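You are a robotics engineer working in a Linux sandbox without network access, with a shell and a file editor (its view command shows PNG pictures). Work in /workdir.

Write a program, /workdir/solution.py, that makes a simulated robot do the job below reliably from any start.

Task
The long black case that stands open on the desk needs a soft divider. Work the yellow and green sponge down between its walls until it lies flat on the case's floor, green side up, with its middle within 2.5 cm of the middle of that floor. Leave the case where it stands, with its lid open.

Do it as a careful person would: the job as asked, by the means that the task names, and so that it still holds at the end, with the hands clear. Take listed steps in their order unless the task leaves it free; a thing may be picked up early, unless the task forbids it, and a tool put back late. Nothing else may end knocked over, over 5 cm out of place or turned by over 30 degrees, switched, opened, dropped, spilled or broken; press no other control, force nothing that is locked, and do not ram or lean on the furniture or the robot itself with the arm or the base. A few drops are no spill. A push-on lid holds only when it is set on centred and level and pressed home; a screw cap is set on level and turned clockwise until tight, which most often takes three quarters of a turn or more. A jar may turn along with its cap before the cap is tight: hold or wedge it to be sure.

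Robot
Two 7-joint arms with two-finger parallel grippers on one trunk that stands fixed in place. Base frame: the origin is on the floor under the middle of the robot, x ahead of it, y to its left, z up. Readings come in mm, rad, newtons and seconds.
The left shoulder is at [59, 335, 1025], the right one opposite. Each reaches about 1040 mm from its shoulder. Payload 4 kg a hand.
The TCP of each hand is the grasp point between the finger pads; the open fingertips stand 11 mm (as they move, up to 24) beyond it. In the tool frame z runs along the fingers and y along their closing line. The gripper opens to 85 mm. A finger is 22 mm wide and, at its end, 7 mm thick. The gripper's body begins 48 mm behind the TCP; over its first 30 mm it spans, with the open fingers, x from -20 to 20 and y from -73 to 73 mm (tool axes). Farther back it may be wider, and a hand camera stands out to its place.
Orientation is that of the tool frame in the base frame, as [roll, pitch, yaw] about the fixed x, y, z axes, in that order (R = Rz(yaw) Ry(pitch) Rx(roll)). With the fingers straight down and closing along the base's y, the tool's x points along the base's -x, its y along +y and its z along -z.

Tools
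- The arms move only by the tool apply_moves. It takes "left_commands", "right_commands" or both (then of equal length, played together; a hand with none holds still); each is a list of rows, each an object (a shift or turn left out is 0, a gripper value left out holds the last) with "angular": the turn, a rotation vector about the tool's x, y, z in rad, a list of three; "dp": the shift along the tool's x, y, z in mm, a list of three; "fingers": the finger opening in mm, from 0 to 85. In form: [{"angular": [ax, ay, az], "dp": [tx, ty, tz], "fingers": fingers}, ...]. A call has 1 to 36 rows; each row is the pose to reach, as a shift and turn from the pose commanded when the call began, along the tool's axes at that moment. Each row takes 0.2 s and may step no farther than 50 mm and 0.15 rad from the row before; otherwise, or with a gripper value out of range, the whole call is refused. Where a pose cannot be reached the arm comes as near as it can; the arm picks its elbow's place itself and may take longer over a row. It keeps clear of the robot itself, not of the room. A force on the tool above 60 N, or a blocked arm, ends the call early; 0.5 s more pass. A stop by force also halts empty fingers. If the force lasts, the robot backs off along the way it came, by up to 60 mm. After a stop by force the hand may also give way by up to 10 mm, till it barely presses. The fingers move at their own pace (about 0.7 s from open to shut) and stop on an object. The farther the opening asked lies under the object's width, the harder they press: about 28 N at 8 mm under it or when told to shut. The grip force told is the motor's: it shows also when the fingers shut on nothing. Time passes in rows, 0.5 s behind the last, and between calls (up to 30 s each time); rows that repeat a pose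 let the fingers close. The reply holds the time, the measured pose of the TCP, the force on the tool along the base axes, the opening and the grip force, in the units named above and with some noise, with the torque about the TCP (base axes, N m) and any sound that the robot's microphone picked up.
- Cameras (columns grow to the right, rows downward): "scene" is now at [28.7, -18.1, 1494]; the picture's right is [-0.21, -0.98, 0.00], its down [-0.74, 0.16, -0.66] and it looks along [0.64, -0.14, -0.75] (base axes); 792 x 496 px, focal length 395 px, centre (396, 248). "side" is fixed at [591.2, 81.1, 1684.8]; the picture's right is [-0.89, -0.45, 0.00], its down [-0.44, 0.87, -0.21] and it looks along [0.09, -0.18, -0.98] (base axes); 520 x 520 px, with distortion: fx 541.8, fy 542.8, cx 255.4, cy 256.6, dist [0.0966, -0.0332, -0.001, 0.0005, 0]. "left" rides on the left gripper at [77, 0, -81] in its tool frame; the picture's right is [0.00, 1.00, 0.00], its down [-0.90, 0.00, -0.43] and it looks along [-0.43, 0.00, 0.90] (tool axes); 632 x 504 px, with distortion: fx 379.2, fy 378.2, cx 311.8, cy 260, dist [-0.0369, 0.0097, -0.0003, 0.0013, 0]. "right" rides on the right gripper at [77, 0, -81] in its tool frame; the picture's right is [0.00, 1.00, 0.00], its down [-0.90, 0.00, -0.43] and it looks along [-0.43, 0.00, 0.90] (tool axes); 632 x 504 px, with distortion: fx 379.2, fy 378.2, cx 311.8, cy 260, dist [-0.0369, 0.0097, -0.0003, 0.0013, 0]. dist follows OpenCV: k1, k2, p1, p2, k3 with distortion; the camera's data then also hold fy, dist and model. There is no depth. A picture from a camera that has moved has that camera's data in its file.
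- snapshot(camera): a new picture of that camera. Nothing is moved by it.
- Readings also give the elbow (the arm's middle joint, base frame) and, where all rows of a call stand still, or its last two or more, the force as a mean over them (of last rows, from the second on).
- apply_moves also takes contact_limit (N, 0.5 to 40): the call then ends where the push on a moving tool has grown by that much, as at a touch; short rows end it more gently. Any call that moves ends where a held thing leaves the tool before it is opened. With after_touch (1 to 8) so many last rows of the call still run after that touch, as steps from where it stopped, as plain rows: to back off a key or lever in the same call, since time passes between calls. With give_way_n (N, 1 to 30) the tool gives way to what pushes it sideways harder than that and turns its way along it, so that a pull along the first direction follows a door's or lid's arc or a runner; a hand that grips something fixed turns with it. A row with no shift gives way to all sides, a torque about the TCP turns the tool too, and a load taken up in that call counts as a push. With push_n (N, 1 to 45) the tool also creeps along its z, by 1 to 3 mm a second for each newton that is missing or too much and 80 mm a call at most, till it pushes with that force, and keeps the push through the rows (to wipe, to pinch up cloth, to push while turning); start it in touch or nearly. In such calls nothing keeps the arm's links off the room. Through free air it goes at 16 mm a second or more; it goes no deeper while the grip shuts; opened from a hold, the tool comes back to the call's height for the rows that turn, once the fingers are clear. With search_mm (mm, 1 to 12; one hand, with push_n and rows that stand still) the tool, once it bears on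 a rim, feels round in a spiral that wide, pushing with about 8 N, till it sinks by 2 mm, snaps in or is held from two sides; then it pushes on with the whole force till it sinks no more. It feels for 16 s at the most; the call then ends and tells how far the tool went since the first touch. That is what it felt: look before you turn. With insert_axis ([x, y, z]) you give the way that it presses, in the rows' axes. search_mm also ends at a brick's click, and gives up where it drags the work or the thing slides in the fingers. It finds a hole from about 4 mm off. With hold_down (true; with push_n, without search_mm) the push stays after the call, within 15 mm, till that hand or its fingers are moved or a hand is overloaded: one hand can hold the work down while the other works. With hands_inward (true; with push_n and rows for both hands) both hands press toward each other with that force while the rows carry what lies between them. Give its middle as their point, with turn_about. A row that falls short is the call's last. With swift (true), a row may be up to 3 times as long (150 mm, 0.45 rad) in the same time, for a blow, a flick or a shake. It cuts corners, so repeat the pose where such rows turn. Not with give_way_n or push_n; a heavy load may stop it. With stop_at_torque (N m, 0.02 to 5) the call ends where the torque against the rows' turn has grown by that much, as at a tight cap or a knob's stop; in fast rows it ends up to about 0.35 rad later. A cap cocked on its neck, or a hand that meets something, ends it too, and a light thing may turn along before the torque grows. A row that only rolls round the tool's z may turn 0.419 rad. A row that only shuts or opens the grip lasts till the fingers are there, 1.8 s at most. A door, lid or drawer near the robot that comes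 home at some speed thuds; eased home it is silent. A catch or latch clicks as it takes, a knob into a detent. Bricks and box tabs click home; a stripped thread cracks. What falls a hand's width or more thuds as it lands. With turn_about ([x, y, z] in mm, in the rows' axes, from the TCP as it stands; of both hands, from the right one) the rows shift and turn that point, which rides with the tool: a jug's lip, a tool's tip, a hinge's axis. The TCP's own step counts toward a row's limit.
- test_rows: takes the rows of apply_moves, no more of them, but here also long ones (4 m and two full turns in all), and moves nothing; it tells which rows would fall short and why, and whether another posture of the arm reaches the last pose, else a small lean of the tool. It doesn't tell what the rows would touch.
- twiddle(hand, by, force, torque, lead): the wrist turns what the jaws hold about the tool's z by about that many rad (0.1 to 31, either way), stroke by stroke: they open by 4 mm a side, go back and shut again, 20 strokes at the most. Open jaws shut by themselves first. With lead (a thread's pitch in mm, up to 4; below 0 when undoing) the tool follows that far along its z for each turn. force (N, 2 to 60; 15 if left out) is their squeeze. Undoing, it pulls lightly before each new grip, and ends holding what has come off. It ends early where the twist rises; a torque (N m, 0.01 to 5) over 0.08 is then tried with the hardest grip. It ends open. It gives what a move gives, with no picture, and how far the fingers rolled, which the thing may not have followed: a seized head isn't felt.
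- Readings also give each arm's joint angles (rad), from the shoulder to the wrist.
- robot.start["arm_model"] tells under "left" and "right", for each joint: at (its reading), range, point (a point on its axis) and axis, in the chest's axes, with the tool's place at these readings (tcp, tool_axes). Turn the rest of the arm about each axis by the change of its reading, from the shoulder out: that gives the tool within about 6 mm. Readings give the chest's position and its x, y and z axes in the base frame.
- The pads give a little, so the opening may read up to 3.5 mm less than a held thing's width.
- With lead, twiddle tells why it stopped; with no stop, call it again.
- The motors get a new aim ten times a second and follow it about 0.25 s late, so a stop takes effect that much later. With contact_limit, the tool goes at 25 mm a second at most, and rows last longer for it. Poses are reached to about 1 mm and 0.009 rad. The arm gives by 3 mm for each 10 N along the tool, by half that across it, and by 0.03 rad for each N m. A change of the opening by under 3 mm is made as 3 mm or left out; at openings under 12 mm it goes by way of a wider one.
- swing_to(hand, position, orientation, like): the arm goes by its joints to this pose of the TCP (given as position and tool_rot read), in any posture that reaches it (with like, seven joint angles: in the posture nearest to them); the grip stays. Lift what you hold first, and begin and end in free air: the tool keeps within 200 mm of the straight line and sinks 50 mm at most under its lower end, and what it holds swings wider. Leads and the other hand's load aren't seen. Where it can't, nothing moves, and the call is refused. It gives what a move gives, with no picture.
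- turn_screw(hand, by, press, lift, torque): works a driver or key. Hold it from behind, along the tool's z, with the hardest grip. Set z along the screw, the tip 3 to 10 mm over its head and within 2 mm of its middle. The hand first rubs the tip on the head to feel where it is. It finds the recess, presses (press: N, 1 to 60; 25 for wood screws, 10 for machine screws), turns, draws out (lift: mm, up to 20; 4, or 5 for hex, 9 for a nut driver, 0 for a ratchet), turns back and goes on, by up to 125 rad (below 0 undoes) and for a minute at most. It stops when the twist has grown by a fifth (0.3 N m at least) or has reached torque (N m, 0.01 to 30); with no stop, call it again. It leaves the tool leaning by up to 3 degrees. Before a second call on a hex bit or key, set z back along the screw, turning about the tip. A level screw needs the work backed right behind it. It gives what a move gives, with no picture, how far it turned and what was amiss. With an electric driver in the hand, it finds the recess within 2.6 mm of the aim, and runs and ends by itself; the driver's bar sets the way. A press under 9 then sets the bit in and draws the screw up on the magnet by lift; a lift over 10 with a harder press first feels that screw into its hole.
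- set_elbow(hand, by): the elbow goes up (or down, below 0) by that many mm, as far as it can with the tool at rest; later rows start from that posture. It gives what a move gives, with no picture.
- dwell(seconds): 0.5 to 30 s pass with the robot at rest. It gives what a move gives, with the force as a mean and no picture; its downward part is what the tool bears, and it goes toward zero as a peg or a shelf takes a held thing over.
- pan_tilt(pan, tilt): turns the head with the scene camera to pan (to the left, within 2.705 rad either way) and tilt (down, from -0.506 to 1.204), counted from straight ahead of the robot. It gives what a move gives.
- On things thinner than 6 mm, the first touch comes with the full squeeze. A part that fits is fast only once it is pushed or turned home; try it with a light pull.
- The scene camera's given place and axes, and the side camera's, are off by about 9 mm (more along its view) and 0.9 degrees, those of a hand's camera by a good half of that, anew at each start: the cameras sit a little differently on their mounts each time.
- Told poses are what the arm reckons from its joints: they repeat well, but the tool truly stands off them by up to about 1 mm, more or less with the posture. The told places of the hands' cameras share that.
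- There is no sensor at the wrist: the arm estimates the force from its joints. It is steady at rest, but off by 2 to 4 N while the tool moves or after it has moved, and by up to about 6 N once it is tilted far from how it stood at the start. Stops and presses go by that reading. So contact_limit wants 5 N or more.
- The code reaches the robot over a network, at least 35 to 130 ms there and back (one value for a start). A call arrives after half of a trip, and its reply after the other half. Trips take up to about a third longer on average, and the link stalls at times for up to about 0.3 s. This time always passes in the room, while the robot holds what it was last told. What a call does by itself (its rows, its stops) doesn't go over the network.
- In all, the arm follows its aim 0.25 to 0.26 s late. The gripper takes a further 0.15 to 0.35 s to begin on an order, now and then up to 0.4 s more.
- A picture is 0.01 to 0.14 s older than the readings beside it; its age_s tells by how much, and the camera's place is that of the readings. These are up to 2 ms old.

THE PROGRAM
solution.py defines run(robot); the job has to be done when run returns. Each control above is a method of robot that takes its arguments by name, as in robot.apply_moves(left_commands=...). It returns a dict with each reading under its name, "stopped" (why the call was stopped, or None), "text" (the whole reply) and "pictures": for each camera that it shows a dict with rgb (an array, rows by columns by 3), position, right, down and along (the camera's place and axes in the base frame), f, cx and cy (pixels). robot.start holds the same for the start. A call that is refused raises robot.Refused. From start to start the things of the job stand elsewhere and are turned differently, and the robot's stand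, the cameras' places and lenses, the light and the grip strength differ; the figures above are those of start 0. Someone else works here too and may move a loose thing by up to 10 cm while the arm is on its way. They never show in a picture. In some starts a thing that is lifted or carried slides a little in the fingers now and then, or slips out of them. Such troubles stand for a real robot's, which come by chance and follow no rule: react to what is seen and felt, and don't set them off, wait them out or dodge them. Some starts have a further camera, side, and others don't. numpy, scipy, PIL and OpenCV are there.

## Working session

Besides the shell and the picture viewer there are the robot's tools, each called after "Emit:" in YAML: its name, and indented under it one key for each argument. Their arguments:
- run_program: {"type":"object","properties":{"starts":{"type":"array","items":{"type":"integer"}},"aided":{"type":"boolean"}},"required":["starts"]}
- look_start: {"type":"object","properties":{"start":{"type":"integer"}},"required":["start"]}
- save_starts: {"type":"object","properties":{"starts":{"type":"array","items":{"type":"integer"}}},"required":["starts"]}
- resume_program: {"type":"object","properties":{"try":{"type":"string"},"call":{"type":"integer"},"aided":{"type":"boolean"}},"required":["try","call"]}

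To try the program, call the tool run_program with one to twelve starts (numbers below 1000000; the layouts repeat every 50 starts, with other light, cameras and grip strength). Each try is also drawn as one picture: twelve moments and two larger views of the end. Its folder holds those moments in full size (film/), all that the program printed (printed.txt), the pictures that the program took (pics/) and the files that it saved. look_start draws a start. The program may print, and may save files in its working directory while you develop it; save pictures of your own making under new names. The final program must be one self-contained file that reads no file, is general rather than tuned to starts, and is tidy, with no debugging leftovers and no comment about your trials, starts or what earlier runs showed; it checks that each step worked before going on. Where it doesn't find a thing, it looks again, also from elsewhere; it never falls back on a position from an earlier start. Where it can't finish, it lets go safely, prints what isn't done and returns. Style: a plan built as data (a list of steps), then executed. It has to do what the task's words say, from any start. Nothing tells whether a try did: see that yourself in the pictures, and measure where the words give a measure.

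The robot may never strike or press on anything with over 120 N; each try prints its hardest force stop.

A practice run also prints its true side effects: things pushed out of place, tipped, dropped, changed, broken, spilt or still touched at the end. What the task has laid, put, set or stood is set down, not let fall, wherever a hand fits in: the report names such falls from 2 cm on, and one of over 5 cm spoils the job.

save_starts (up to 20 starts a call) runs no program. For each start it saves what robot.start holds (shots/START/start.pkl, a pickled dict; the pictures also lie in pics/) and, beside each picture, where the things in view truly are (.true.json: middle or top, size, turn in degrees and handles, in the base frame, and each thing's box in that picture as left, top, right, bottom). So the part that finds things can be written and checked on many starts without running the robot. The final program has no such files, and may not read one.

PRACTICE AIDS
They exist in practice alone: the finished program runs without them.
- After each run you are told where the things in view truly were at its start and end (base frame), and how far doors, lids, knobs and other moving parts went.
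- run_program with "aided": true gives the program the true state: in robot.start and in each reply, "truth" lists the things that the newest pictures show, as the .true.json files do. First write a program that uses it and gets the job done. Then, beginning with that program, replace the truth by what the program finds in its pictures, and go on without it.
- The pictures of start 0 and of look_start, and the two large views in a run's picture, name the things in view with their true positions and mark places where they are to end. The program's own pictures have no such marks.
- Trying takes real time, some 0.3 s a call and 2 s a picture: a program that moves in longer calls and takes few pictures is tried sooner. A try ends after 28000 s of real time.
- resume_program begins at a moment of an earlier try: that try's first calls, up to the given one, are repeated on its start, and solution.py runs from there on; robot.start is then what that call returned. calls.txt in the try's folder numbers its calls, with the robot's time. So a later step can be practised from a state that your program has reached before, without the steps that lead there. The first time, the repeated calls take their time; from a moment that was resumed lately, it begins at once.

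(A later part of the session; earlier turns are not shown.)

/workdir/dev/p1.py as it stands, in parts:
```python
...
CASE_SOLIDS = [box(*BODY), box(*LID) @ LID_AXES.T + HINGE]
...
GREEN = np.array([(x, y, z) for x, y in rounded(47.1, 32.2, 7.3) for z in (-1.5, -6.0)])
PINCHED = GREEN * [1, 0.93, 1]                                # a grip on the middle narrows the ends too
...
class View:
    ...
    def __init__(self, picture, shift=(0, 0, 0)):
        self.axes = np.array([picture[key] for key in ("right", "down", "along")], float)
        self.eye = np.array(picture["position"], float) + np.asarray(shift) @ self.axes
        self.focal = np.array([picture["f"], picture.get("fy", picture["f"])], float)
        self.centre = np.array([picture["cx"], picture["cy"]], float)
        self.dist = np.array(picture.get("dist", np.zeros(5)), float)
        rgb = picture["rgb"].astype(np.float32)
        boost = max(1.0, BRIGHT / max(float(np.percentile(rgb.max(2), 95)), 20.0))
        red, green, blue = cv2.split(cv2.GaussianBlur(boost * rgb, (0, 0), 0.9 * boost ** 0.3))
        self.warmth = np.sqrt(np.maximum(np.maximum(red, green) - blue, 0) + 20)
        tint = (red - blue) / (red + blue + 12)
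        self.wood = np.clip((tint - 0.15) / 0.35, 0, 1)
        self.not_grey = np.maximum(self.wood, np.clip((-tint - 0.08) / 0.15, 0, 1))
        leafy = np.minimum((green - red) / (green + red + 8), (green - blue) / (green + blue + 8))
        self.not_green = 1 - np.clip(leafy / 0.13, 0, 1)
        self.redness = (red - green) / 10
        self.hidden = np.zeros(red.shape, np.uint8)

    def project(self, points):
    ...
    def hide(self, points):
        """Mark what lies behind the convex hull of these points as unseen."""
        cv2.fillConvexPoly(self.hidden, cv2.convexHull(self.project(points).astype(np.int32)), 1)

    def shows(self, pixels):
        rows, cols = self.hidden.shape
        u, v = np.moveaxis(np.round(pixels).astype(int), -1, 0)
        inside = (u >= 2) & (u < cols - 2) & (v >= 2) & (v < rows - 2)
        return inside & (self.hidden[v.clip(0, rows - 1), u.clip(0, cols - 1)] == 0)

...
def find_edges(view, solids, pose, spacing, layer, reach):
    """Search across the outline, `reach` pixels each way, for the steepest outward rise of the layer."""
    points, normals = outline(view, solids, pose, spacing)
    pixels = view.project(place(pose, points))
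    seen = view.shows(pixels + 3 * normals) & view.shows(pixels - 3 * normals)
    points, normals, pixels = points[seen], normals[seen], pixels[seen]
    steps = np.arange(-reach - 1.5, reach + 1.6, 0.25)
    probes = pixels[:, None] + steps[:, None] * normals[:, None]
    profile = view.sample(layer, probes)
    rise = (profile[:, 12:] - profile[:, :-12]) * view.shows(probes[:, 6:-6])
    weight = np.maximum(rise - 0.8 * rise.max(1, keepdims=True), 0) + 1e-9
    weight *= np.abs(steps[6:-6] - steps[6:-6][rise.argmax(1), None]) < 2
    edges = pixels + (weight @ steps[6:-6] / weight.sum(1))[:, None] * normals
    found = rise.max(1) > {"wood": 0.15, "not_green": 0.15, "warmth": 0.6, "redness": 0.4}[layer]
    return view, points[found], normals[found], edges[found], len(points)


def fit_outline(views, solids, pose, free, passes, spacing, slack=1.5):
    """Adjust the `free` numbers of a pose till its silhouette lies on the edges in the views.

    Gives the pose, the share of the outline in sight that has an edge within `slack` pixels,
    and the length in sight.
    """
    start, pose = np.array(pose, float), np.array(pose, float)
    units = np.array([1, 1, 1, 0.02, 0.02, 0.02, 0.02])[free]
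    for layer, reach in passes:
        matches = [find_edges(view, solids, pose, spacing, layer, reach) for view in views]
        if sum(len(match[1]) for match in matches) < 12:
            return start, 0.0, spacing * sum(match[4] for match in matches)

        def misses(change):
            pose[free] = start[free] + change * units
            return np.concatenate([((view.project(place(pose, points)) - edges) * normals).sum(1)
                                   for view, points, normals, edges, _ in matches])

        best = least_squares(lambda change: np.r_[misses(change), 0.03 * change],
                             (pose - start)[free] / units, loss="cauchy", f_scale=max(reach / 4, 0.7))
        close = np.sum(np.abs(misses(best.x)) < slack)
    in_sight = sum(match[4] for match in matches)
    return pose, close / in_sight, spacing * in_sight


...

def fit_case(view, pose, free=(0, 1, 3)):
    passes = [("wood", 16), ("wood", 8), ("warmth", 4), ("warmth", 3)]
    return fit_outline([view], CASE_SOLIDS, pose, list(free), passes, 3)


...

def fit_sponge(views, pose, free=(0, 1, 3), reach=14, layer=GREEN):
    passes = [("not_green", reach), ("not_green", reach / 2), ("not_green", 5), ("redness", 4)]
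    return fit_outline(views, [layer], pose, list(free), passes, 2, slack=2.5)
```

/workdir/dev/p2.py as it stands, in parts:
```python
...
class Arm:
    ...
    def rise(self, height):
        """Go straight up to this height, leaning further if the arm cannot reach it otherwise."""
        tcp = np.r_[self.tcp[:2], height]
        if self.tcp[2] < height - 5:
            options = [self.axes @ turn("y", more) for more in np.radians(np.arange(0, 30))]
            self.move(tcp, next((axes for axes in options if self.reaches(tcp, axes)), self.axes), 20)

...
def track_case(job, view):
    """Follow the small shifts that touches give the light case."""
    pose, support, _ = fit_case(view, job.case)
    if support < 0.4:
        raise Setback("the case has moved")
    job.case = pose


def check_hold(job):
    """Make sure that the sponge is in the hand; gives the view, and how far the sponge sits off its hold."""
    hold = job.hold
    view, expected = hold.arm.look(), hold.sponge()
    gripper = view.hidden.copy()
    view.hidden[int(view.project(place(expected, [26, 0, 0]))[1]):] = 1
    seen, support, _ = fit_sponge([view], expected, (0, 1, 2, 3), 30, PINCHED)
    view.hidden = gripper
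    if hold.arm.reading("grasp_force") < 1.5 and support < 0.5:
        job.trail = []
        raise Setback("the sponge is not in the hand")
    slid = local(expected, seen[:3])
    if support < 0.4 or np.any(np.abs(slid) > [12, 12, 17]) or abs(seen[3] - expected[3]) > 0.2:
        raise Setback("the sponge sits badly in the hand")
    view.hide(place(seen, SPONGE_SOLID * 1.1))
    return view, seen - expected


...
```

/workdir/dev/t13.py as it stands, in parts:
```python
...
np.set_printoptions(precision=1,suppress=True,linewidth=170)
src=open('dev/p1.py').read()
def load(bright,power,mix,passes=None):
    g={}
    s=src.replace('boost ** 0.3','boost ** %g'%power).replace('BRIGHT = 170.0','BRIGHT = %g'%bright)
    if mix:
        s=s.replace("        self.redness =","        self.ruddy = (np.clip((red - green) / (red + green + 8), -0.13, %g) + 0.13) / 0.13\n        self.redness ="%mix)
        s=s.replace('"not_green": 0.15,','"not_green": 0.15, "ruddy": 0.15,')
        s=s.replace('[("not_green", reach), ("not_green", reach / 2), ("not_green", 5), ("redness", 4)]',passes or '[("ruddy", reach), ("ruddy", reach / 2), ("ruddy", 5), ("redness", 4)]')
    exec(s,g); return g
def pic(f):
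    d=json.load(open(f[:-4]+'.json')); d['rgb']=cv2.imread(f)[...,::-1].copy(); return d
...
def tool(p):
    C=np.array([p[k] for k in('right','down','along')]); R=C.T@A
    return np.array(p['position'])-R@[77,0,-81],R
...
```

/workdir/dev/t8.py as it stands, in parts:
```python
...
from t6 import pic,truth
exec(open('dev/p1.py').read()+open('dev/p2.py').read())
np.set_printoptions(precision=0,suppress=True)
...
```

View /tmp/m.png

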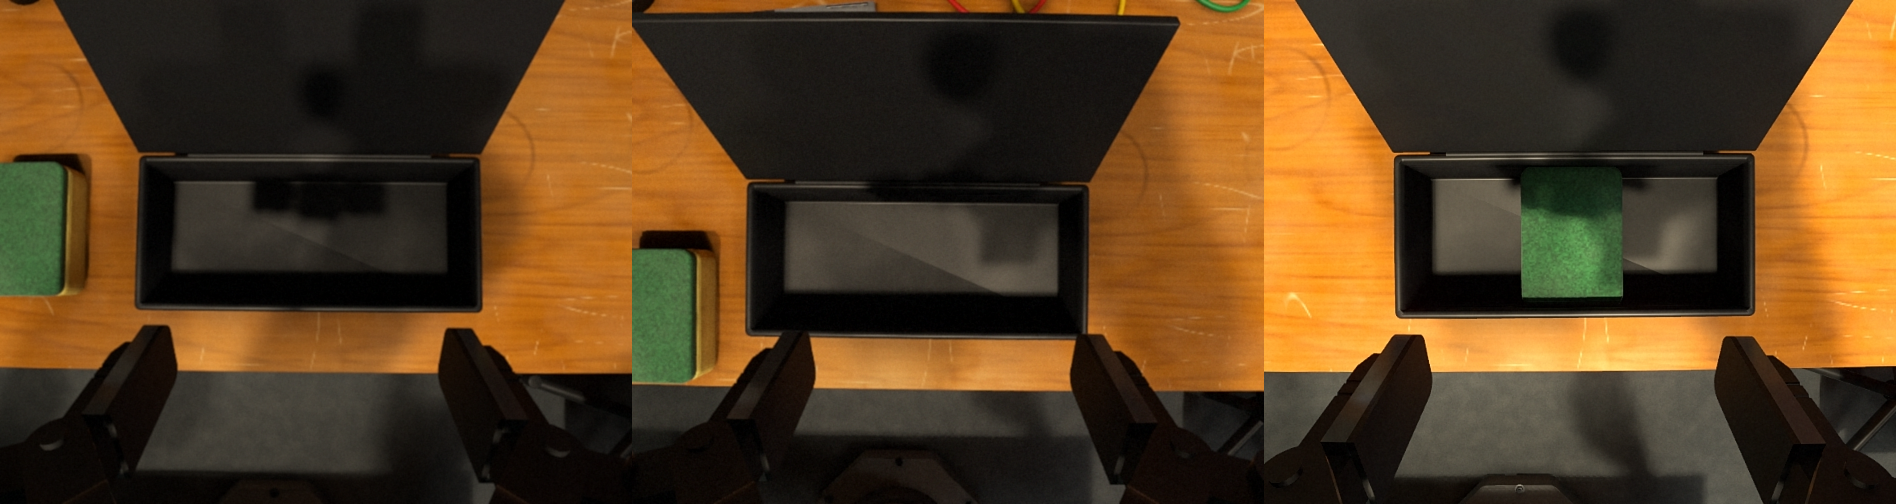

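```bash
cd /workdir && python - <<'EOF'
import pickle,numpy as np,glob,re
np.set_printoptions(precision=1,suppress=True,linewidth=170)
R=pickle.load(open('/tmp/t14.pkl','rb'))
S=[r for r in R if r[0]=='held' and 'start36' not in r[1] and r[2][0][4]>50 and abs(r[2][0][2])<30]
S.sort(key=lambda r:r[2][0][2])
for r in S[:8]: print(r[1],r[2][0],r[2][1])
V=[]
for f in glob.glob('runs/02[0-6]*/log.txt'):
    if f[5:8] in('021','025'): continue
    for l in open(f):
        if 'check_hold' in l:
            V.append((np.array(l.split('[')[1].split(']')[0].split(),float)[:4],f))
A=np.array([v[0] for v in V]); print(len(A),A.min(0),A.max(0),A.mean(0),A.std(0))
V.sort(key=lambda v:v[0][2]); print(V[:4])
EOF
```

```text
runs/020_start1317/pics/041_left.png [  1.8  -0.7 -14.9   0.1  92.2] [  1.8  -0.7 -14.9   0.1  92.2]
runs/020_start1317/pics/037_left.png [  2.   -0.8 -14.8  -0.1  92.2] [  2.   -0.7 -14.7  -0.1  94.1]
runs/020_start1317/pics/035_left.png [  1.8  -0.8 -14.2   0.1  92.2] [  1.8  -0.8 -14.1   0.1  92.2]
runs/022_start30/pics/034_left.png [ 2.9 -2.7 -8.8 -3.7 86.5] [ 2.9 -2.7 -8.9 -3.7 86.5]
runs/020_start268/pics/030_left.png [ 2.9 -2.5 -8.5 -3.7 88.2] [ 2.9 -2.5 -8.5 -3.7 88.2]
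runs/020_start118/pics/030_left.png [ 2.9 -3.3 -8.4 -2.6 92.3] [ 2.9 -3.3 -8.4 -2.6 92.3]
runs/022_start30/pics/031_left.png [ 2.9 -2.6 -8.2 -3.7 86.5] [ 2.9 -2.6 -8.2 -3.7 86.5]
runs/020_start118/pics/033_left.png [ 2.8 -3.4 -8.1 -2.4 90.4] [ 2.8 -3.4 -8.1 -2.4 90.4]
109 [ 0.6 -4.1 -7.8 -1.4] [ 3.2  2.  -1.4  0.6] [ 1.9 -0.1 -4.7  0. ] [0.5 0.8 1.4 0.4]
[(array([ 1.8,  0.3, -7.8,  0.2]), 'runs/024_start9/log.txt'), (array([ 2.3,  0.1, -7.5,  0.2]), 'runs/024_start5/log.txt'), (array([ 2.6, -3.9, -7.4, -1.2]), 'runs/020_start118/log.txt'), (array([ 2.5, -4.1, -7.3, -1.1]), 'runs/020_start118/log.txt')]
```

```bash
cd /workdir && python - <<'EOF'
s=open('dev/p1.py').read()
old='''        self.redness = (red - green) / 10
'''
new='''        self.ruddy = 1 - np.clip(leafy / 0.13, -1, 1)  # shows green against the desk in deep shadow too
        self.redness = (red - green) / 10
'''
assert old in s; s=s.replace(old,new)
old='''    found = rise.max(1) > {"wood": 0.15, "not_green": 0.15, "warmth": 0.6, "redness": 0.4}[layer]
'''
new='''    found = rise.max(1) > {"warmth": 0.6, "redness": 0.4}.get(layer, 0.15)
'''
assert old in s; s=s.replace(old,new)
old=s[s.index('def fit_sponge('):]
new='''def fit_sponge(views, pose, free=(0, 1, 3), reach=14, shape=GREEN, layer="not_green"):
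    passes = [(layer, reach), (layer, reach / 2), (layer, 5), ("redness", 4)]
    return fit_outline(views, [shape], pose, list(free), passes, 2, slack=2.5)
'''
s=s.replace(old,new)
open('dev/p1.py','w').write(s)
s=open('dev/p2.py').read()
old='fit_sponge([view], expected, (0, 1, 2, 3), 30, PINCHED)'
assert old in s; s=s.replace(old,'fit_sponge([view], expected, (0, 1, 2, 3), 30, PINCHED, "ruddy")')
open('dev/p2.py','w').write(s)
EOF
cat > dev/t15.py <<'EOF'
import sys; sys.path.insert(0,'dev')
from t13 import *
D='runs/027_start36/pics/'
for bright,power in((1,0),(170,.3),(200,.3),(240,.3)):
    g=load(bright,power,0); print('--',bright,power)
    for n,y in(('022',[768.3,105.4,779,0,0,0,1]),('025',[768.3,105.4,779,0,0,0,1]),('055',[768.7,105.8,779,0.012,0,0,1]),('058',[768.7,105.8,779,0.012,0,0,1])):
        p=pic(D+n+'_left.png'); tcp,R=tool(p); v=g['View'](p,[-1.7,.6,-8.7])
        for solid in g['gripper_solids'](85): v.hide(tcp+solid@R.T)
        print(n,*[np.r_[(q-y)[:4]*U,100*s] for q,s,_ in (g['fit_sponge']([v],np.array(y),layer=l) for l in('not_green','ruddy'))])
    for n in('029','033','062','066','069'):
        p=pic(D+n+'_left.png'); tcp,R=tool(p); v=g['View'](p,[-1.7,.6,-8.7])
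        for solid in g['gripper_solids'](42): v.hide(tcp+solid@R.T)
        lean=np.arccos(-R[2,2]); ax=R@g['leaning'](lean).T
        e=g['pose_from'](tcp-ax@[-12*np.sin(lean),0,0],ax)
        v.hidden[max(0,int(v.project(g['place'](e,[26,0,0]))[1])):]=1
        seen,sup,L=g['fit_sponge']([v],e,(0,1,2,3),30,g['PINCHED'],'ruddy'); print('   held',n,np.r_[(seen-e)[:4]*U,100*sup])
EOF
python dev/t15.py
```

```text
-- 1 0
022 [-0.9 -1.8  0.  -0.2 46.8] [-0.3 -1.8  0.  -0.  48.1]
025 [ 1.1 -1.9  0.   0.  54.5] [ 1.1 -1.9  0.  -0.  54.5]
055 [-0.6 -1.9  0.  -0.3 47.4] [-0.6 -1.9  0.  -0.3 47.4]
058 [ 1.5 -2.2  0.  -0.1 53.7] [ 1.5 -2.2  0.  -0.1 53.7]
   held 029 [ 1.   2.7  3.1 -0.9 61.5]
   held 033 [ 2.8  0.4 -6.7 -1.1 65.4]
   held 062 [ 1.   1.9 -2.7 -1.2 56.9]
   held 066 [ 0.8  2.4 -0.7 -1.  60.8]
   held 069 [ 1.2  0.1 -7.9  0.1 58.8]
-- 170 0.3
022 [-0.9 -1.8  0.  -0.2 50. ] [-0.9 -1.8  0.  -0.2 50.6]
025 [ 1.1 -1.9  0.  -0.  60.3] [ 1.1 -1.9  0.  -0.  60.3]
055 [-0.5 -1.9  0.  -0.3 51.3] [-0.5 -1.9  0.  -0.3 51.3]
058 [ 1.5 -2.2  0.  -0.1 61.2] [ 1.5 -2.2  0.  -0.1 60.3]
   held 029 [ 2.2  0.3 -5.1 -0.2 78.8]
   held 033 [ 2.6 -0.2 -6.4  0.  82.7]
   held 062 [ 2.   0.  -9.6 -0.7 66.7]
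   held 066 [ 1.9 -0.1 -8.9 -0.2 76.9]
   held 069 [ 1.8  0.4 -8.9 -0.8 94.2]
-- 200 0.3
022 [-0.9 -1.8  0.  -0.2 50. ] [-0.9 -1.8  0.  -0.2 50.6]
025 [ 1.1 -1.9  0.  -0.  60.3] [ 1.1 -1.9  0.  -0.  60.3]
055 [-0.5 -1.9  0.  -0.3 51.3] [-0.5 -1.9  0.  -0.3 51.3]
058 [ 1.5 -2.2  0.  -0.2 62. ] [ 1.5 -2.1  0.  -0.  59.5]
   held 029 [ 2.2  0.3 -5.1 -0.2 78.8]
   held 033 [ 2.8 -0.3 -7.5 -0.2 82.7]
   held 062 [ 1.9 -0.1 -9.6 -0.5 68.6]
   held 066 [ 1.8 -0.  -8.6 -0.2 76.9]
   held 069 [ 1.9  0.5 -9.  -0.9 96.2]
-- 240 0.3
022 [-0.9 -1.8  0.  -0.2 50. ] [-0.9 -1.8  0.  -0.2 50.6]
025 [ 1.1 -1.9  0.  -0.  60.3] [ 1.1 -1.9  0.  -0.  60.3]
055 [-0.5 -1.9  0.  -0.3 51.3] [-0.5 -1.9  0.  -0.3 51.9]
058 [ 1.5 -2.2  0.  -0.2 62.8] [ 1.5 -2.2  0.  -0.1 62. ]
   held 029 [ 2.2  0.4 -4.7 -0.1 80.8]
   held 033 [ 2.7 -0.3 -7.2 -0.2 86.5]
   held 062 [ 1.9 -0.1 -9.6 -0.5 74.5]
   held 066 [ 1.8 -0.1 -8.6 -0.1 84.6]
   held 069 [ 1.9  0.5 -9.  -1.  94.2]
```

```bash
cd /workdir && python - <<'EOF'
import glob,numpy as np
V=[]
for f in sorted(glob.glob('runs/02[0-6]*/log.txt')):
    if f[5:8] in('021','025'): continue
    L=open(f).read().split('\n'); step=None;k=0
    for i,l in enumerate(L):
        if not l.startswith(' '): step=l.split(' ')[0];k=0
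        elif step=='take' and 'fit_sponge' in l:
            V.append((k,float(l.split(']')[1].split()[0]),f)); k+=1
for k in range(3):
    a=sorted((v[1],v[2][5:-8]) for v in V if v[0]==k); print(k,len(a),np.mean([x[0] for x in a]),a[:6])
EOF
cat dev/p1.py dev/p2.py dev/dbg.py > solution.py && python -c "import solution"
```

```text
0 35 0.9922857142857144 [(0.92, '020_start301'), (0.96, '020_start604'), (0.97, '020_start268'), (0.98, '024_start13'), (0.98, '026_start168'), (0.99, '020_start715')]
1 35 0.9325714285714286 [(0.71, '026_start74'), (0.82, '020_start604'), (0.86, '020_start715'), (0.87, '020_start301'), (0.87, '020_start908'), (0.88, '020_start1403')]
2 35 0.9117142857142858 [(0.84, '020_start604'), (0.86, '024_start7'), (0.88, '024_start5'), (0.88, '024_start9'), (0.89, '020_start1206'), (0.9, '020_start1403')]
```

Emit:
run_program:
  starts: [36,44,45,46,47,48,49]

```text
start 36: the program ran to its end; ended at 125 s after 72 calls; force stops 0; side effects: none; picture: runs/028_start36/film.png
truly, at the start (base frame, mm): sponge middle [770.0, 103.0, 766.0]; microphone case inside top [750.0, -100.0, 755.0], turned -90.0 degrees; microphone case middle [750.0, -100.0, 776.0], turned -90.0 degrees; microphone case lid middle [825.0, -100.0, 848.0], turned to 115.0 degrees (shut 0.0, open 115.0)
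truly, at the end (base frame, mm): sponge middle [748.0, -101.0, 771.0]; microphone case inside top [748.0, -100.0, 755.0], turned -90.0 degrees; microphone case middle [748.0, -100.0, 776.0], turned -90.0 degrees; microphone case lid middle [823.0, -100.0, 848.0], turned to 115.0 degrees (shut 0.0, open 115.0)
truly, parts that move: microphone case lid turns from 0 (shut) to 115 (open) degrees: 115 at the start, 115 to 115 on the way, 115 at the end; tape stop key slides from 0 (shut) to 4 (open) mm: -0 at the start, -0 to -0 on the way, -0 at the end
The sponge lies flat across the case, 2 mm from the middle of its floor.

start 44: the program ran to its end; ended at 141 s after 83 calls; force stops 0; side effects: none; picture: runs/028_start44/film.png
truly, at the start (base frame, mm): sponge middle [795.0, 78.0, 766.0]; microphone case inside top [800.0, -100.0, 755.0], turned -90.0 degrees
truly, at the end (base frame, mm): sponge middle [799.0, -99.0, 771.0]; microphone case inside top [799.0, -100.0, 755.0], turned -90.0 degrees
truly, parts that move: microphone case lid turns from 0 (shut) to 115 (open) degrees: 115 at the start, 115 to 115 on the way, 115 at the end; tape stop key slides from 0 (shut) to 4 (open) mm: -0 at the start, -0 to -0 on the way, -0 at the end; lead test button slides from 0 (shut) to 2 (open) mm: -0 at the start, -0 to -0 on the way, -0 at the end
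The sponge lies flat across the case, 3 mm from the middle of its floor.

start 45: the program ran to its end; ended at 158 s after 93 calls; force stops 0; side effects: none; picture: runs/028_start45/film.png
truly, at the start (base frame, mm): sponge middle [747.0, 65.0, 766.0]; microphone case inside top [750.0, -100.0, 755.0], turned -90.0 degrees; microphone case middle [750.0, -100.0, 776.0], turned -90.0 degrees; microphone case lid middle [825.0, -100.0, 848.0], turned to 115.0 degrees (shut 0.0, open 115.0)
truly, at the end (base frame, mm): sponge middle [748.0, -100.0, 771.0]; microphone case inside top [748.0, -100.0, 755.0], turned -90.0 degrees; microphone case middle [748.0, -100.0, 776.0], turned -90.0 degrees; microphone case lid middle [823.0, -100.0, 848.0], turned to 115.0 degrees (shut 0.0, open 115.0)
truly, parts that move: microphone case lid turns from 0 (shut) to 115 (open) degrees: 115 at the start, 115 to 115 on the way, 115 at the end; tape stop key slides from 0 (shut) to 4 (open) mm: -0 at the start, -0 to -0 on the way, -0 at the end
The sponge lies flat across the case, 3 mm from the middle of its floor.

start 46: the program ran to its end; ended at 115 s after 70 calls; force stops 0; side effects: none; picture: runs/028_start46/film.png
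truly, at the start (base frame, mm): sponge middle [778.0, 97.0, 766.0]; microphone case inside top [800.0, -150.0, 755.0], turned -90.0 degrees; microphone case middle [800.0, -150.0, 776.0], turned -90.0 degrees; microphone case lid middle [875.0, -150.0, 848.0], turned to 115.0 degrees (shut 0.0, open 115.0)
truly, at the end (base frame, mm): sponge middle [797.0, -149.0, 771.0]; microphone case inside top [797.0, -150.0, 755.0], turned -90.0 degrees; microphone case middle [797.0, -150.0, 776.0], turned -90.0 degrees; microphone case lid middle [872.0, -150.0, 848.0], turned to 115.0 degrees (shut 0.0, open 115.0)
truly, parts that move: microphone case lid turns from 0 (shut) to 115 (open) degrees: 115 at the start, 115 to 115 on the way, 115 at the end; tape stop key slides from 0 (shut) to 4 (open) mm: -0 at the start, -0 to -0 on the way, -0 at the end; tape play key slides from 0 (shut) to 4 (open) mm: -0 at the start, -0 to -0 on the way, -0 at the end
The sponge lies flat across the case, 3 mm from the middle of its floor.

start 47: the program ran to its end; ended at 150 s after 89 calls; force stops 0; side effects: none; picture: runs/028_start47/film.png
truly, at the start (base frame, mm): sponge middle [847.0, 68.0, 766.0]; microphone case inside top [800.0, -100.0, 755.0], turned -90.0 degrees
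truly, at the end (base frame, mm): sponge middle [799.0, -100.0, 771.0]; microphone case inside top [799.0, -100.0, 755.0], turned -90.0 degrees
truly, parts that move: microphone case lid turns from 0 (shut) to 115 (open) degrees: 115 at the start, 115 to 115 on the way, 115 at the end; tape stop key slides from 0 (shut) to 4 (open) mm: -0 at the start, -0 to -0 on the way, -0 at the end; tape play key slides from 0 (shut) to 4 (open) mm: -0 at the start, -0 to -0 on the way, -0 at the end
The sponge lies flat across the case, 2 mm from the middle of its floor.

start 48: the program ran to its end; ended at 113 s after 68 calls; force stops 0; side effects: none; picture: runs/028_start48/film.png
truly, at the start (base frame, mm): sponge middle [767.0, 76.0, 766.0]; microphone case inside top [800.0, -100.0, 755.0], turned -90.0 degrees
truly, at the end (base frame, mm): sponge middle [797.0, -100.0, 771.0]; microphone case inside top [797.0, -100.0, 755.0], turned -90.0 degrees; microphone case middle [797.0, -100.0, 776.0], turned -90.0 degrees
truly, parts that move: microphone case lid turns from 0 (shut) to 115 (open) degrees: 115 at the start, 115 to 115 on the way, 115 at the end; tape stop key slides from 0 (shut) to 4 (open) mm: -0 at the start, -0 to -0 on the way, -0 at the end
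The sponge lies flat across the case, 2 mm from the middle of its floor.

start 49: the program ran to its end; ended at 129 s after 74 calls; force stops 0; side effects: none; picture: runs/028_start49/film.png
truly, at the start (base frame, mm): sponge middle [890.0, 137.0, 766.0]; microphone case inside top [850.0, -100.0, 755.0], turned -90.0 degrees; microphone case middle [850.0, -100.0, 776.0], turned -90.0 degrees
truly, at the end (base frame, mm): sponge middle [846.0, -99.0, 771.0]; microphone case inside top [845.0, -99.0, 755.0], turned -90.0 degrees
truly, parts that move: microphone case lid turns from 0 (shut) to 115 (open) degrees: 115 at the start, 115 to 115 on the way, 115 at the end; tape stop key slides from 0 (shut) to 4 (open) mm: -0 at the start, -0 to -0 on the way, -0 at the end; tape play key slides from 0 (shut) to 4 (open) mm: -0 at the start, -0 to -0 on the way, -0 at the end; lead test button slides from 0 (shut) to 2 (open) mm: -0 at the start, -0 to -0 on the way, -0 at the end
The sponge lies flat across the case, 2 mm from the middle of its floor.
```

```bash
cd /workdir && cat runs/028_start36/log.txt | cut -c1-130; grep -h -A3 '^take' runs/028_start4*/log.txt | grep fit_sponge | awk -F']' '{printf "%s |", $2}'; grep -c '!!' runs/028_*/log.txt
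```

```text
ready t=0
survey t=15
    fit_case [770.4 -84.5 750.   -0.1   0.    0.   96. ] 0.97 948
measure t=16
    mount_shift [ 0.3 -0.1 -7.8] 0.95
    fit_case [ 750.  -100.6  750.     0.1    0.     0.    96. ] 0.96 762
    fit_sponge [769.9 102.3 782.   -0.1   0.    0.   96. ] 1.00 308
take t=33
    fit_sponge [769.8 102.5 782.   -0.1   0.    0.   96. ] 0.71 308
    fit_sponge [769.4 103.  782.   -0.    0.    0.   96. ] 0.70 236
    fit_sponge [772.  101.9 792.7  -0.3  -0.1   0.2  96. ] 0.73 102
    check_hold [ 2.7 -1.1 -9.2 -0.6  0.   0.   0. ]
    hold left 25 [-5.1  0.   0. ] 5.3
bring t=43
    fit_sponge [749.1 102.4 848.4  -0.3   0.3   0.1  96. ] 0.84 102
    check_hold [ 1.7 -0.2 -5.8 -0.5  0.   0.   0. ]
    case_has_left False
    case_has_left False
    hold left 25 [-5.1  0.   0. ] 6.0
wedge t=50
    fit_sponge [ 749.6 -101.1  847.7   -0.3   -0.5    0.1   96. ] 0.94 102
    check_hold [ 2.1 -0.1 -5.7 -0.3  0.   0.   0. ]
    fit_case [ 750.2 -100.7  750.     0.     0.     0.    96. ] 0.98 270
    case_has_left False
press t=60
    mount_shift [-0.8  0.2  7.1] 0.75
    mount_shift [-1.2 -0.2  7.2] 0.97
    fit_case [746.4 -99.2 749.2   0.3   0.    0.   96. ] 0.94 582
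    fit_sponge [748.8 -99.7 795.9   0.2  14.9  -1.4  90.6] 0.89 632
    fit_sponge [748.8 -99.7 795.9   0.2  14.9  -1.4  90.6] 0.89 632
    fit_sponge [748.8 -99.7 795.9   0.2  14.9  -1.4  90.6] 0.89 632
    fit_case [747.3 -99.3 749.2   0.3   0.    0.   96. ] 0.96 426
    fit_case [748.6 -99.4 749.2   0.2   0.    0.   96. ] 0.58 423
    fit_case [747.4 -99.6 749.2   0.3   0.    0.   96. ] 0.96 420
    fit_case [748.6 -99.  749.2   0.2   0.    0.   96. ] 0.51 426
    fit_case [746.6 -99.4 748.9   0.3   0.    0.   96. ] 0.93 597
    fit_sponge [744.2 -99.7 787.8   0.2   1.3  -0.6  94.1] 0.86 624
    fit_sponge [744.2 -99.7 787.8   0.2   1.3  -0.6  94.1] 0.86 624
    fit_sponge [744.2 -99.7 787.8   0.2   1.3  -0.6  94.1] 0.86 624
withdraw t=120
 1.00 308 | 1.00 224 | 0.92 102 | 1.00 308 | 0.96 242 | 0.85 106 | 0.99 308 | 0.91 242 | 0.92 102 | 1.00 308 | 0.99 230 | 0.96 98 | 1.00 308 | 0.99 242 | 0.92 102 | 0.99 230 | 0.90 224 | 0.94 98 |runs/028_start36/log.txt:0
runs/028_start44/log.txt:0
runs/028_start45/log.txt:0
runs/028_start46/log.txt:0
runs/028_start47/log.txt:0
runs/028_start48/log.txt:0
runs/028_start49/log.txt:0
```

View /workdir/runs/028_start49/film.png

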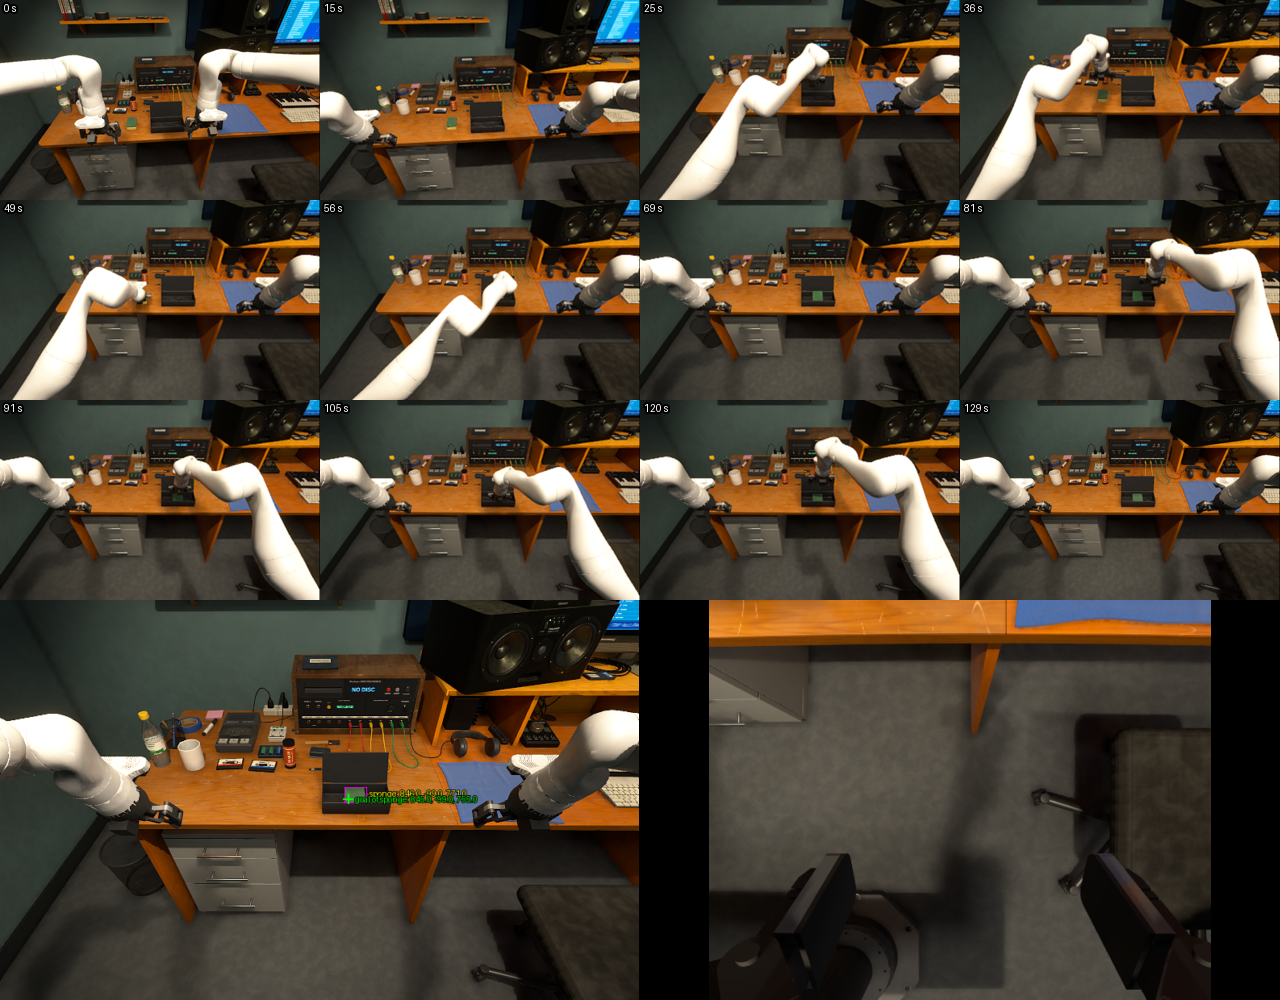

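```bash
cd /workdir && python - <<'EOF'
import glob,numpy as np
V=[]
for f in sorted(glob.glob('runs/02[0-8]*/log.txt')):
    if f[5:8] in('021','025'): continue
    L=open(f).read().split('\n'); step=None;k=0
    for i,l in enumerate(L):
        if not l.startswith(' '): step=l.split(' ')[0];k=0
        elif 'fit_case' in l:
            V.append((step,k,float(l.split(']')[1].split()[0]),f)); k+=1
for st in('survey','measure','wedge','press'):
    a=sorted((v[2],v[1],v[3][5:-8]) for v in V if v[0]==st); print(st,len(a),'%.2f'%np.mean([x[0] for x in a]),a[:7])
EOF
ls runs/028_start36/pics | grep png | tr '\n' ' '
```

```text
survey 42 0.92 [(0.53, 0, '026_start76'), (0.72, 0, '024_start19'), (0.74, 0, '028_start49'), (0.75, 0, '020_start118'), (0.75, 0, '020_start715'), (0.75, 0, '024_start13'), (0.77, 0, '020_start604')]
measure 47 0.95 [(0.64, 0, '028_start49'), (0.73, 0, '026_start130'), (0.83, 0, '026_start28'), (0.84, 0, '026_start80'), (0.88, 0, '020_start410'), (0.89, 0, '028_start44'), (0.91, 0, '026_start3078')]
wedge 43 0.92 [(0.6, 0, '020_start513'), (0.66, 0, '026_start3078'), (0.68, 0, '020_start410'), (0.73, 0, '026_start59'), (0.74, 0, '028_start49'), (0.76, 0, '026_start128'), (0.76, 1, '028_start49')]
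press 262 0.93 [(0.51, 4, '028_start36'), (0.53, 4, '024_start3'), (0.58, 2, '028_start36'), (0.6, 2, '028_start49'), (0.6, 4, '020_start410'), (0.61, 2, '020_start908'), (0.62, 4, '020_start908')]
000_left.png 000_right.png 000_scene.png 000_side.png 006_scene.png 009_left.png 012_left.png 016_left.png 020_left.png 022_left.png 027_left.png 030_left.png 031_scene.png 033_left.png 042_right.png 045_right.png 048_right.png 051_right.png 054_right.png 060_right.png 066_right.png 073_right.png 083_right.png 086_right.png 
```

```bash
cd /workdir && grep -n 'mount_shift\|fit_case' runs/028_start49/log.txt | cut -c1-110; ls runs/028_start49/pics | grep png | tr '\n' ' '; cat > dev/t16.py <<'EOF'
import sys; sys.path.insert(0,'dev')
from t13 import *
g=load(170,.3,0)
def show(f,m,pose,op):
    p=pic(f); tcp,R=tool(p); v=g['View'](p,m)
    for solid in g['gripper_solids'](op): v.hide(tcp+solid@R.T)
    pose,sup,L=g['fit_case'](v,np.array(pose,float)); print(f,pose[:4]*U,sup,L)
    im=(255*(p['rgb'][...,::-1]/255.)**.6).astype(np.uint8).copy()
    _,pts,nrm,edges,_=g['find_edges'](v,g['CASE_SOLIDS'],pose,3,'warmth',3)
    allp,_=g['outline'](v,g['CASE_SOLIDS'],pose,3)
    px=v.project(g['place'](pose,allp))
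    for q in px[v.shows(px)]: cv2.circle(im,tuple(int(round(x)) for x in q),1,(255,0,0),-1)
    e=((v.project(g['place'](pose,pts))-edges)*nrm).sum(1)
    for q,x in zip(edges,e): cv2.circle(im,tuple(int(round(x)) for x in q),1,(0,255,0) if abs(x)<1.5 else (0,0,255),-1)
    return im
if __name__=='__main__':
    a=show('runs/028_start36/pics/073_right.png',[-1.2,-.2,7.2],[748.6,-99,749.2,.003,0,0,1],28)
    b=show('runs/028_start36/pics/066_right.png',[-1.2,-.2,7.2],[747.4,-99.6,749.2,.003,0,0,1],28)
    cv2.imwrite('/tmp/m.png',np.hstack([a,b]))
EOF
python dev/t16.py
```

```text
3:    fit_case [ 834.  -117.6  750.     0.     0.     0.    96. ] 0.74 948
5:    mount_shift [ 1.   8.2 -8.8] 0.50
6:    mount_shift [ 0.8  8.8 -8.7] 0.97
7:    fit_case [853.8 -99.3 751.1   0.3   0.    0.   96. ] 0.64 657
24:    fit_case [850.4 -99.2 751.1   0.    0.    0.   96. ] 0.74 297
28:    fit_case [849.9 -99.4 751.1   0.    0.    0.   96. ] 0.76 309
31:    mount_shift [-3.9  4.6  7.3] 0.74
32:    mount_shift [-3.9  5.1  7.1] 0.99
33:    fit_case [849.8 -99.8 750.5  -0.3   0.    0.   96. ] 1.00 549
37:    fit_case [849.9 -99.5 750.5  -0.3   0.    0.   96. ] 0.95 390
38:    fit_case [849.  -99.7 750.5  -0.4   0.    0.   96. ] 0.60 420
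39:    fit_case [846.3 -99.5 750.5  -0.4   0.    0.   96. ] 0.95 381
40:    fit_case [845.8 -99.7 750.5  -0.4   0.    0.   96. ] 0.80 417
41:    fit_case [846.2 -99.5 750.4  -0.3   0.    0.   96. ] 1.00 549
000_left.png 000_right.png 000_scene.png 000_side.png 006_scene.png 009_left.png 011_left.png 015_left.png 019_left.png 022_left.png 025_left.png 029_left.png 033_left.png 034_scene.png 036_left.png 038_left.png 047_right.png 050_right.png 053_right.png 056_right.png 059_right.png 066_right.png 072_right.png 078_right.png 088_right.png 090_right.png runs/028_start36/pics/073_right.png [748.6 -99.  749.2   0.2] 0.5140845070422535 426
runs/028_start36/pics/066_right.png [747.4 -99.5 749.2   0.3] 0.9577464788732394 426
```

View /tmp/m.png

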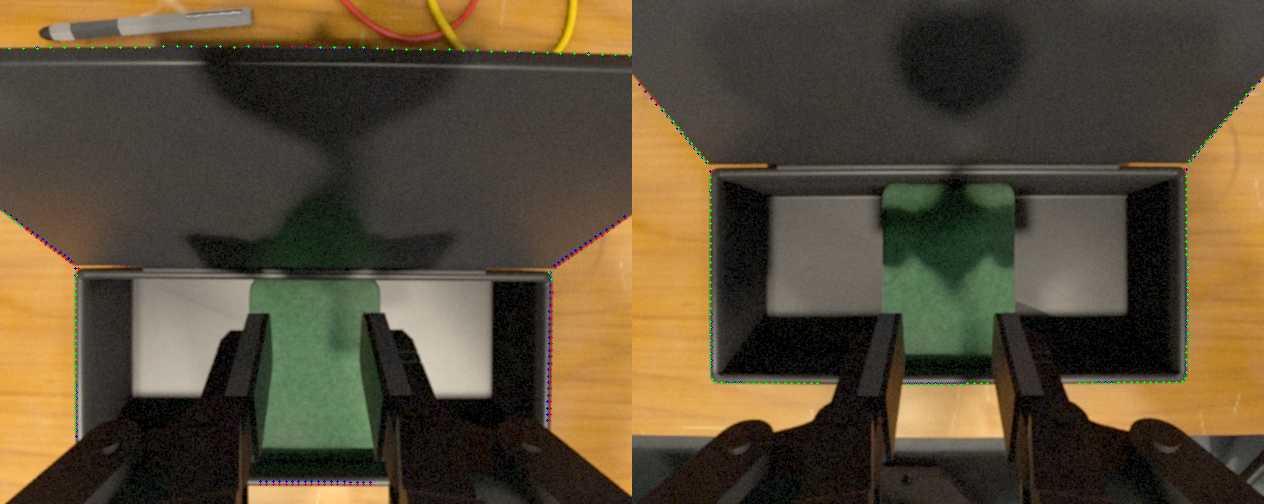

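```bash
cd /workdir && python - <<'EOF'
import sys; sys.path.insert(0,'dev')
from t16 import *
a=show('runs/028_start49/pics/015_left.png',[.8,8.8,-8.7],[853.8,-99.3,751.1,.005,0,0,1],85)
b=show('runs/028_start49/pics/036_left.png',[.8,8.8,-8.7],[850.4,-99.2,751.1,.0,0,0,1],42)
cv2.imwrite('/tmp/m.png',np.hstack([a,b]))
EOF
sed -n 1,32p runs/028_start49/log.txt | cut -c1-110
```

```text
runs/028_start49/pics/015_left.png [853.8 -99.2 751.1   0.3] 0.6484018264840182 657
runs/028_start49/pics/036_left.png [850.4 -99.1 751.1   0. ] 0.7448979591836735 294
ready t=0
survey t=15
    fit_case [ 834.  -117.6  750.     0.     0.     0.    96. ] 0.74 948
measure t=16
    mount_shift [ 1.   8.2 -8.8] 0.50
    mount_shift [ 0.8  8.8 -8.7] 0.97
    fit_case [853.8 -99.3 751.1   0.3   0.    0.   96. ] 0.64 657
    fit_sponge [890.7 137.4 783.1   0.3   0.    0.   96. ] 1.00 308
take t=36
    fit_sponge [889.8 137.4 783.1   0.3   0.    0.   96. ] 0.99 230
    fit_sponge [889.5 137.3 783.1  -0.    0.    0.   96. ] 0.90 224
    fit_sponge [891.6 137.2 800.6   0.    0.1   0.   96. ] 0.94 98
    check_hold [ 2.2 -0.  -3.6  0.2  0.   0.   0. ]
    hold left 45 [-8.5  0.   0. ] 5.3
bring t=47
    fit_sponge [851.4 137.2 852.3   0.4  -0.1   0.   96. ] 0.96 94
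    check_hold [ 1.2  0.2 -2.6  0.2  0.   0.   0. ]
    case_has_left False
    case_has_left False
    hold left 45 [-8.5  0.   0. ] 4.9
wedge t=55
    fit_sponge [853.2 -99.1 851.8   0.6  -0.1  -0.   96. ] 0.98 98
    check_hold [ 2.1  0.2 -3.8  0.3  0.   0.   0. ]
    fit_case [850.4 -99.2 751.1   0.    0.    0.   96. ] 0.74 297
    case_has_left False
    fit_sponge [847.5 -99.5 851.5   0.    0.4  -0.   96. ] 1.00 96
    check_hold [ 1.4 -0.3 -3.6  0.3  0.   0.   0. ]
    fit_case [849.9 -99.4 751.1   0.    0.    0.   96. ] 0.76 309
    case_has_left False
press t=65
    mount_shift [-3.9  4.6  7.3] 0.74
    mount_shift [-3.9  5.1  7.1] 0.99
```

View /tmp/m.png

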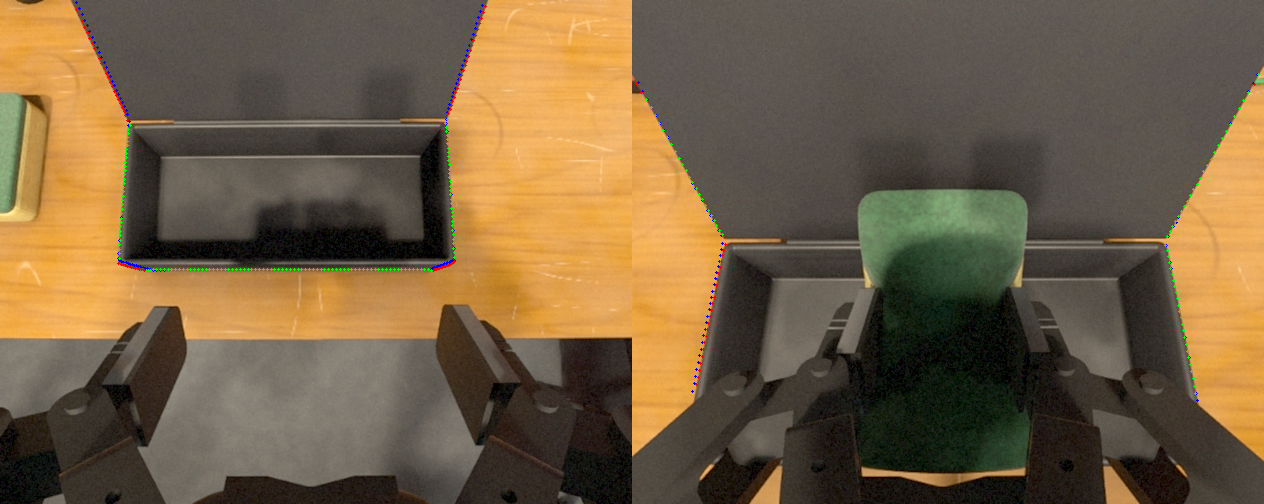

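```bash
cd /workdir && python - <<'EOF'
s=open('dev/p1.py').read()
old='''def fit_case(view, pose, free=(0, 1, 3)):
    passes = [("wood", 16), ("wood", 8), ("warmth", 4), ("warmth", 3)]
    return fit_outline([view], CASE_SOLIDS, pose, list(free), passes, 3)
'''
new='''def fit_case(view, pose, free=(0, 1, 3), slack=1.5):
    passes = [("wood", 16), ("wood", 8), ("warmth", 4), ("warmth", 3)]
    return fit_outline([view], CASE_SOLIDS, pose, list(free), passes, 3, slack)
'''
assert old in s; s=s.replace(old,new)
s=s.replace('def fit_outline(views, solids, pose, free, passes, spacing, slack=1.5):','def fit_outline(views, solids, pose, free, passes, spacing, slack):')
s=s.replace('passes, 2, slack=2.5)','passes, 2, 2.5)')
open('dev/p1.py','w').write(s)
s=open('dev/p2.py').read()
old='''    pose, support, _ = fit_case(view, job.case)
    if support < 0.4:'''
assert old in s; s=s.replace(old,'''    pose, support, _ = fit_case(view, job.case, slack=2.5)
    if support < 0.4:''')
open('dev/p2.py','w').write(s)
EOF
grep -n 'fit_outline(' dev/p1.py dev/p2.py
```

```text
dev/p1.py:250:def fit_outline(views, solids, pose, free, passes, spacing, slack):
dev/p1.py:285:    pose, support, _ = fit_outline([view], pads, pose, [0, 1, 2], [("warmth", 5), ("warmth", 4)], 0.7, 2.5)
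dev/p1.py:310:    return fit_outline([view], CASE_SOLIDS, pose, list(free), passes, 3, slack)
dev/p1.py:343:    return fit_outline(views, [shape], pose, list(free), passes, 2, 2.5)
```

Emit:
save_starts:
  starts: [5020,5021,5022,5023,5024,5025,5026,5027,5028,5029,5030,5031,5032,5033,5034,5035,5036,5037,5038,5039]

```text
shots/5020: start.pkl, pics/000_scene.true.json, pics/000_right.true.json, pics/000_left.true.json, pics/000_side.true.json
shots/5021: start.pkl, pics/000_scene.true.json, pics/000_right.true.json, pics/000_left.true.json, pics/000_side.true.json
shots/5022: start.pkl, pics/000_scene.true.json, pics/000_right.true.json, pics/000_left.true.json, pics/000_side.true.json
shots/5023: start.pkl, pics/000_scene.true.json, pics/000_right.true.json, pics/000_left.true.json, pics/000_side.true.json
shots/5024: start.pkl, pics/000_scene.true.json, pics/000_right.true.json, pics/000_left.true.json, pics/000_side.true.json
shots/5025: start.pkl, pics/000_scene.true.json, pics/000_right.true.json, pics/000_left.true.json, pics/000_side.true.json
shots/5026: start.pkl, pics/000_scene.true.json, pics/000_right.true.json, pics/000_left.true.json, pics/000_side.true.json
shots/5027: start.pkl, pics/000_scene.true.json, pics/000_right.true.json, pics/000_left.true.json, pics/000_side.true.json
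shots/5028: start.pkl, pics/000_scene.true.json, pics/000_right.true.json, pics/000_left.true.json, pics/000_side.true.json
shots/5029: start.pkl, pics/000_scene.true.json, pics/000_right.true.json, pics/000_left.true.json, pics/000_side.true.json
shots/5030: start.pkl, pics/000_scene.true.json, pics/000_right.true.json, pics/000_left.true.json, pics/000_side.true.json
shots/5031: start.pkl, pics/000_scene.true.json, pics/000_right.true.json, pics/000_left.true.json, pics/000_side.true.json
shots/5032: start.pkl, pics/000_scene.true.json, pics/000_right.true.json, pics/000_left.true.json, pics/000_side.true.json
shots/5033: start.pkl, pics/000_scene.true.json, pics/000_right.true.json, pics/000_left.true.json, pics/000_side.true.json
shots/5034: start.pkl, pics/000_scene.true.json, pics/000_right.true.json, pics/000_left.true.json, pics/000_side.true.json
shots/5035: start.pkl, pics/000_scene.true.json, pics/000_right.true.json, pics/000_left.true.json, pics/000_side.true.json
shots/5036: start.pkl, pics/000_scene.true.json, pics/000_right.true.json, pics/000_left.true.json, pics/000_side.true.json
shots/5037: start.pkl, pics/000_scene.true.json, pics/000_right.true.json, pics/000_left.true.json, pics/000_side.true.json
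shots/5038: start.pkl, pics/000_scene.true.json, pics/000_right.true.json, pics/000_left.true.json, pics/000_side.true.json
shots/5039: start.pkl, pics/000_scene.true.json, pics/000_right.true.json, pics/000_left.true.json, pics/000_side.true.json
```

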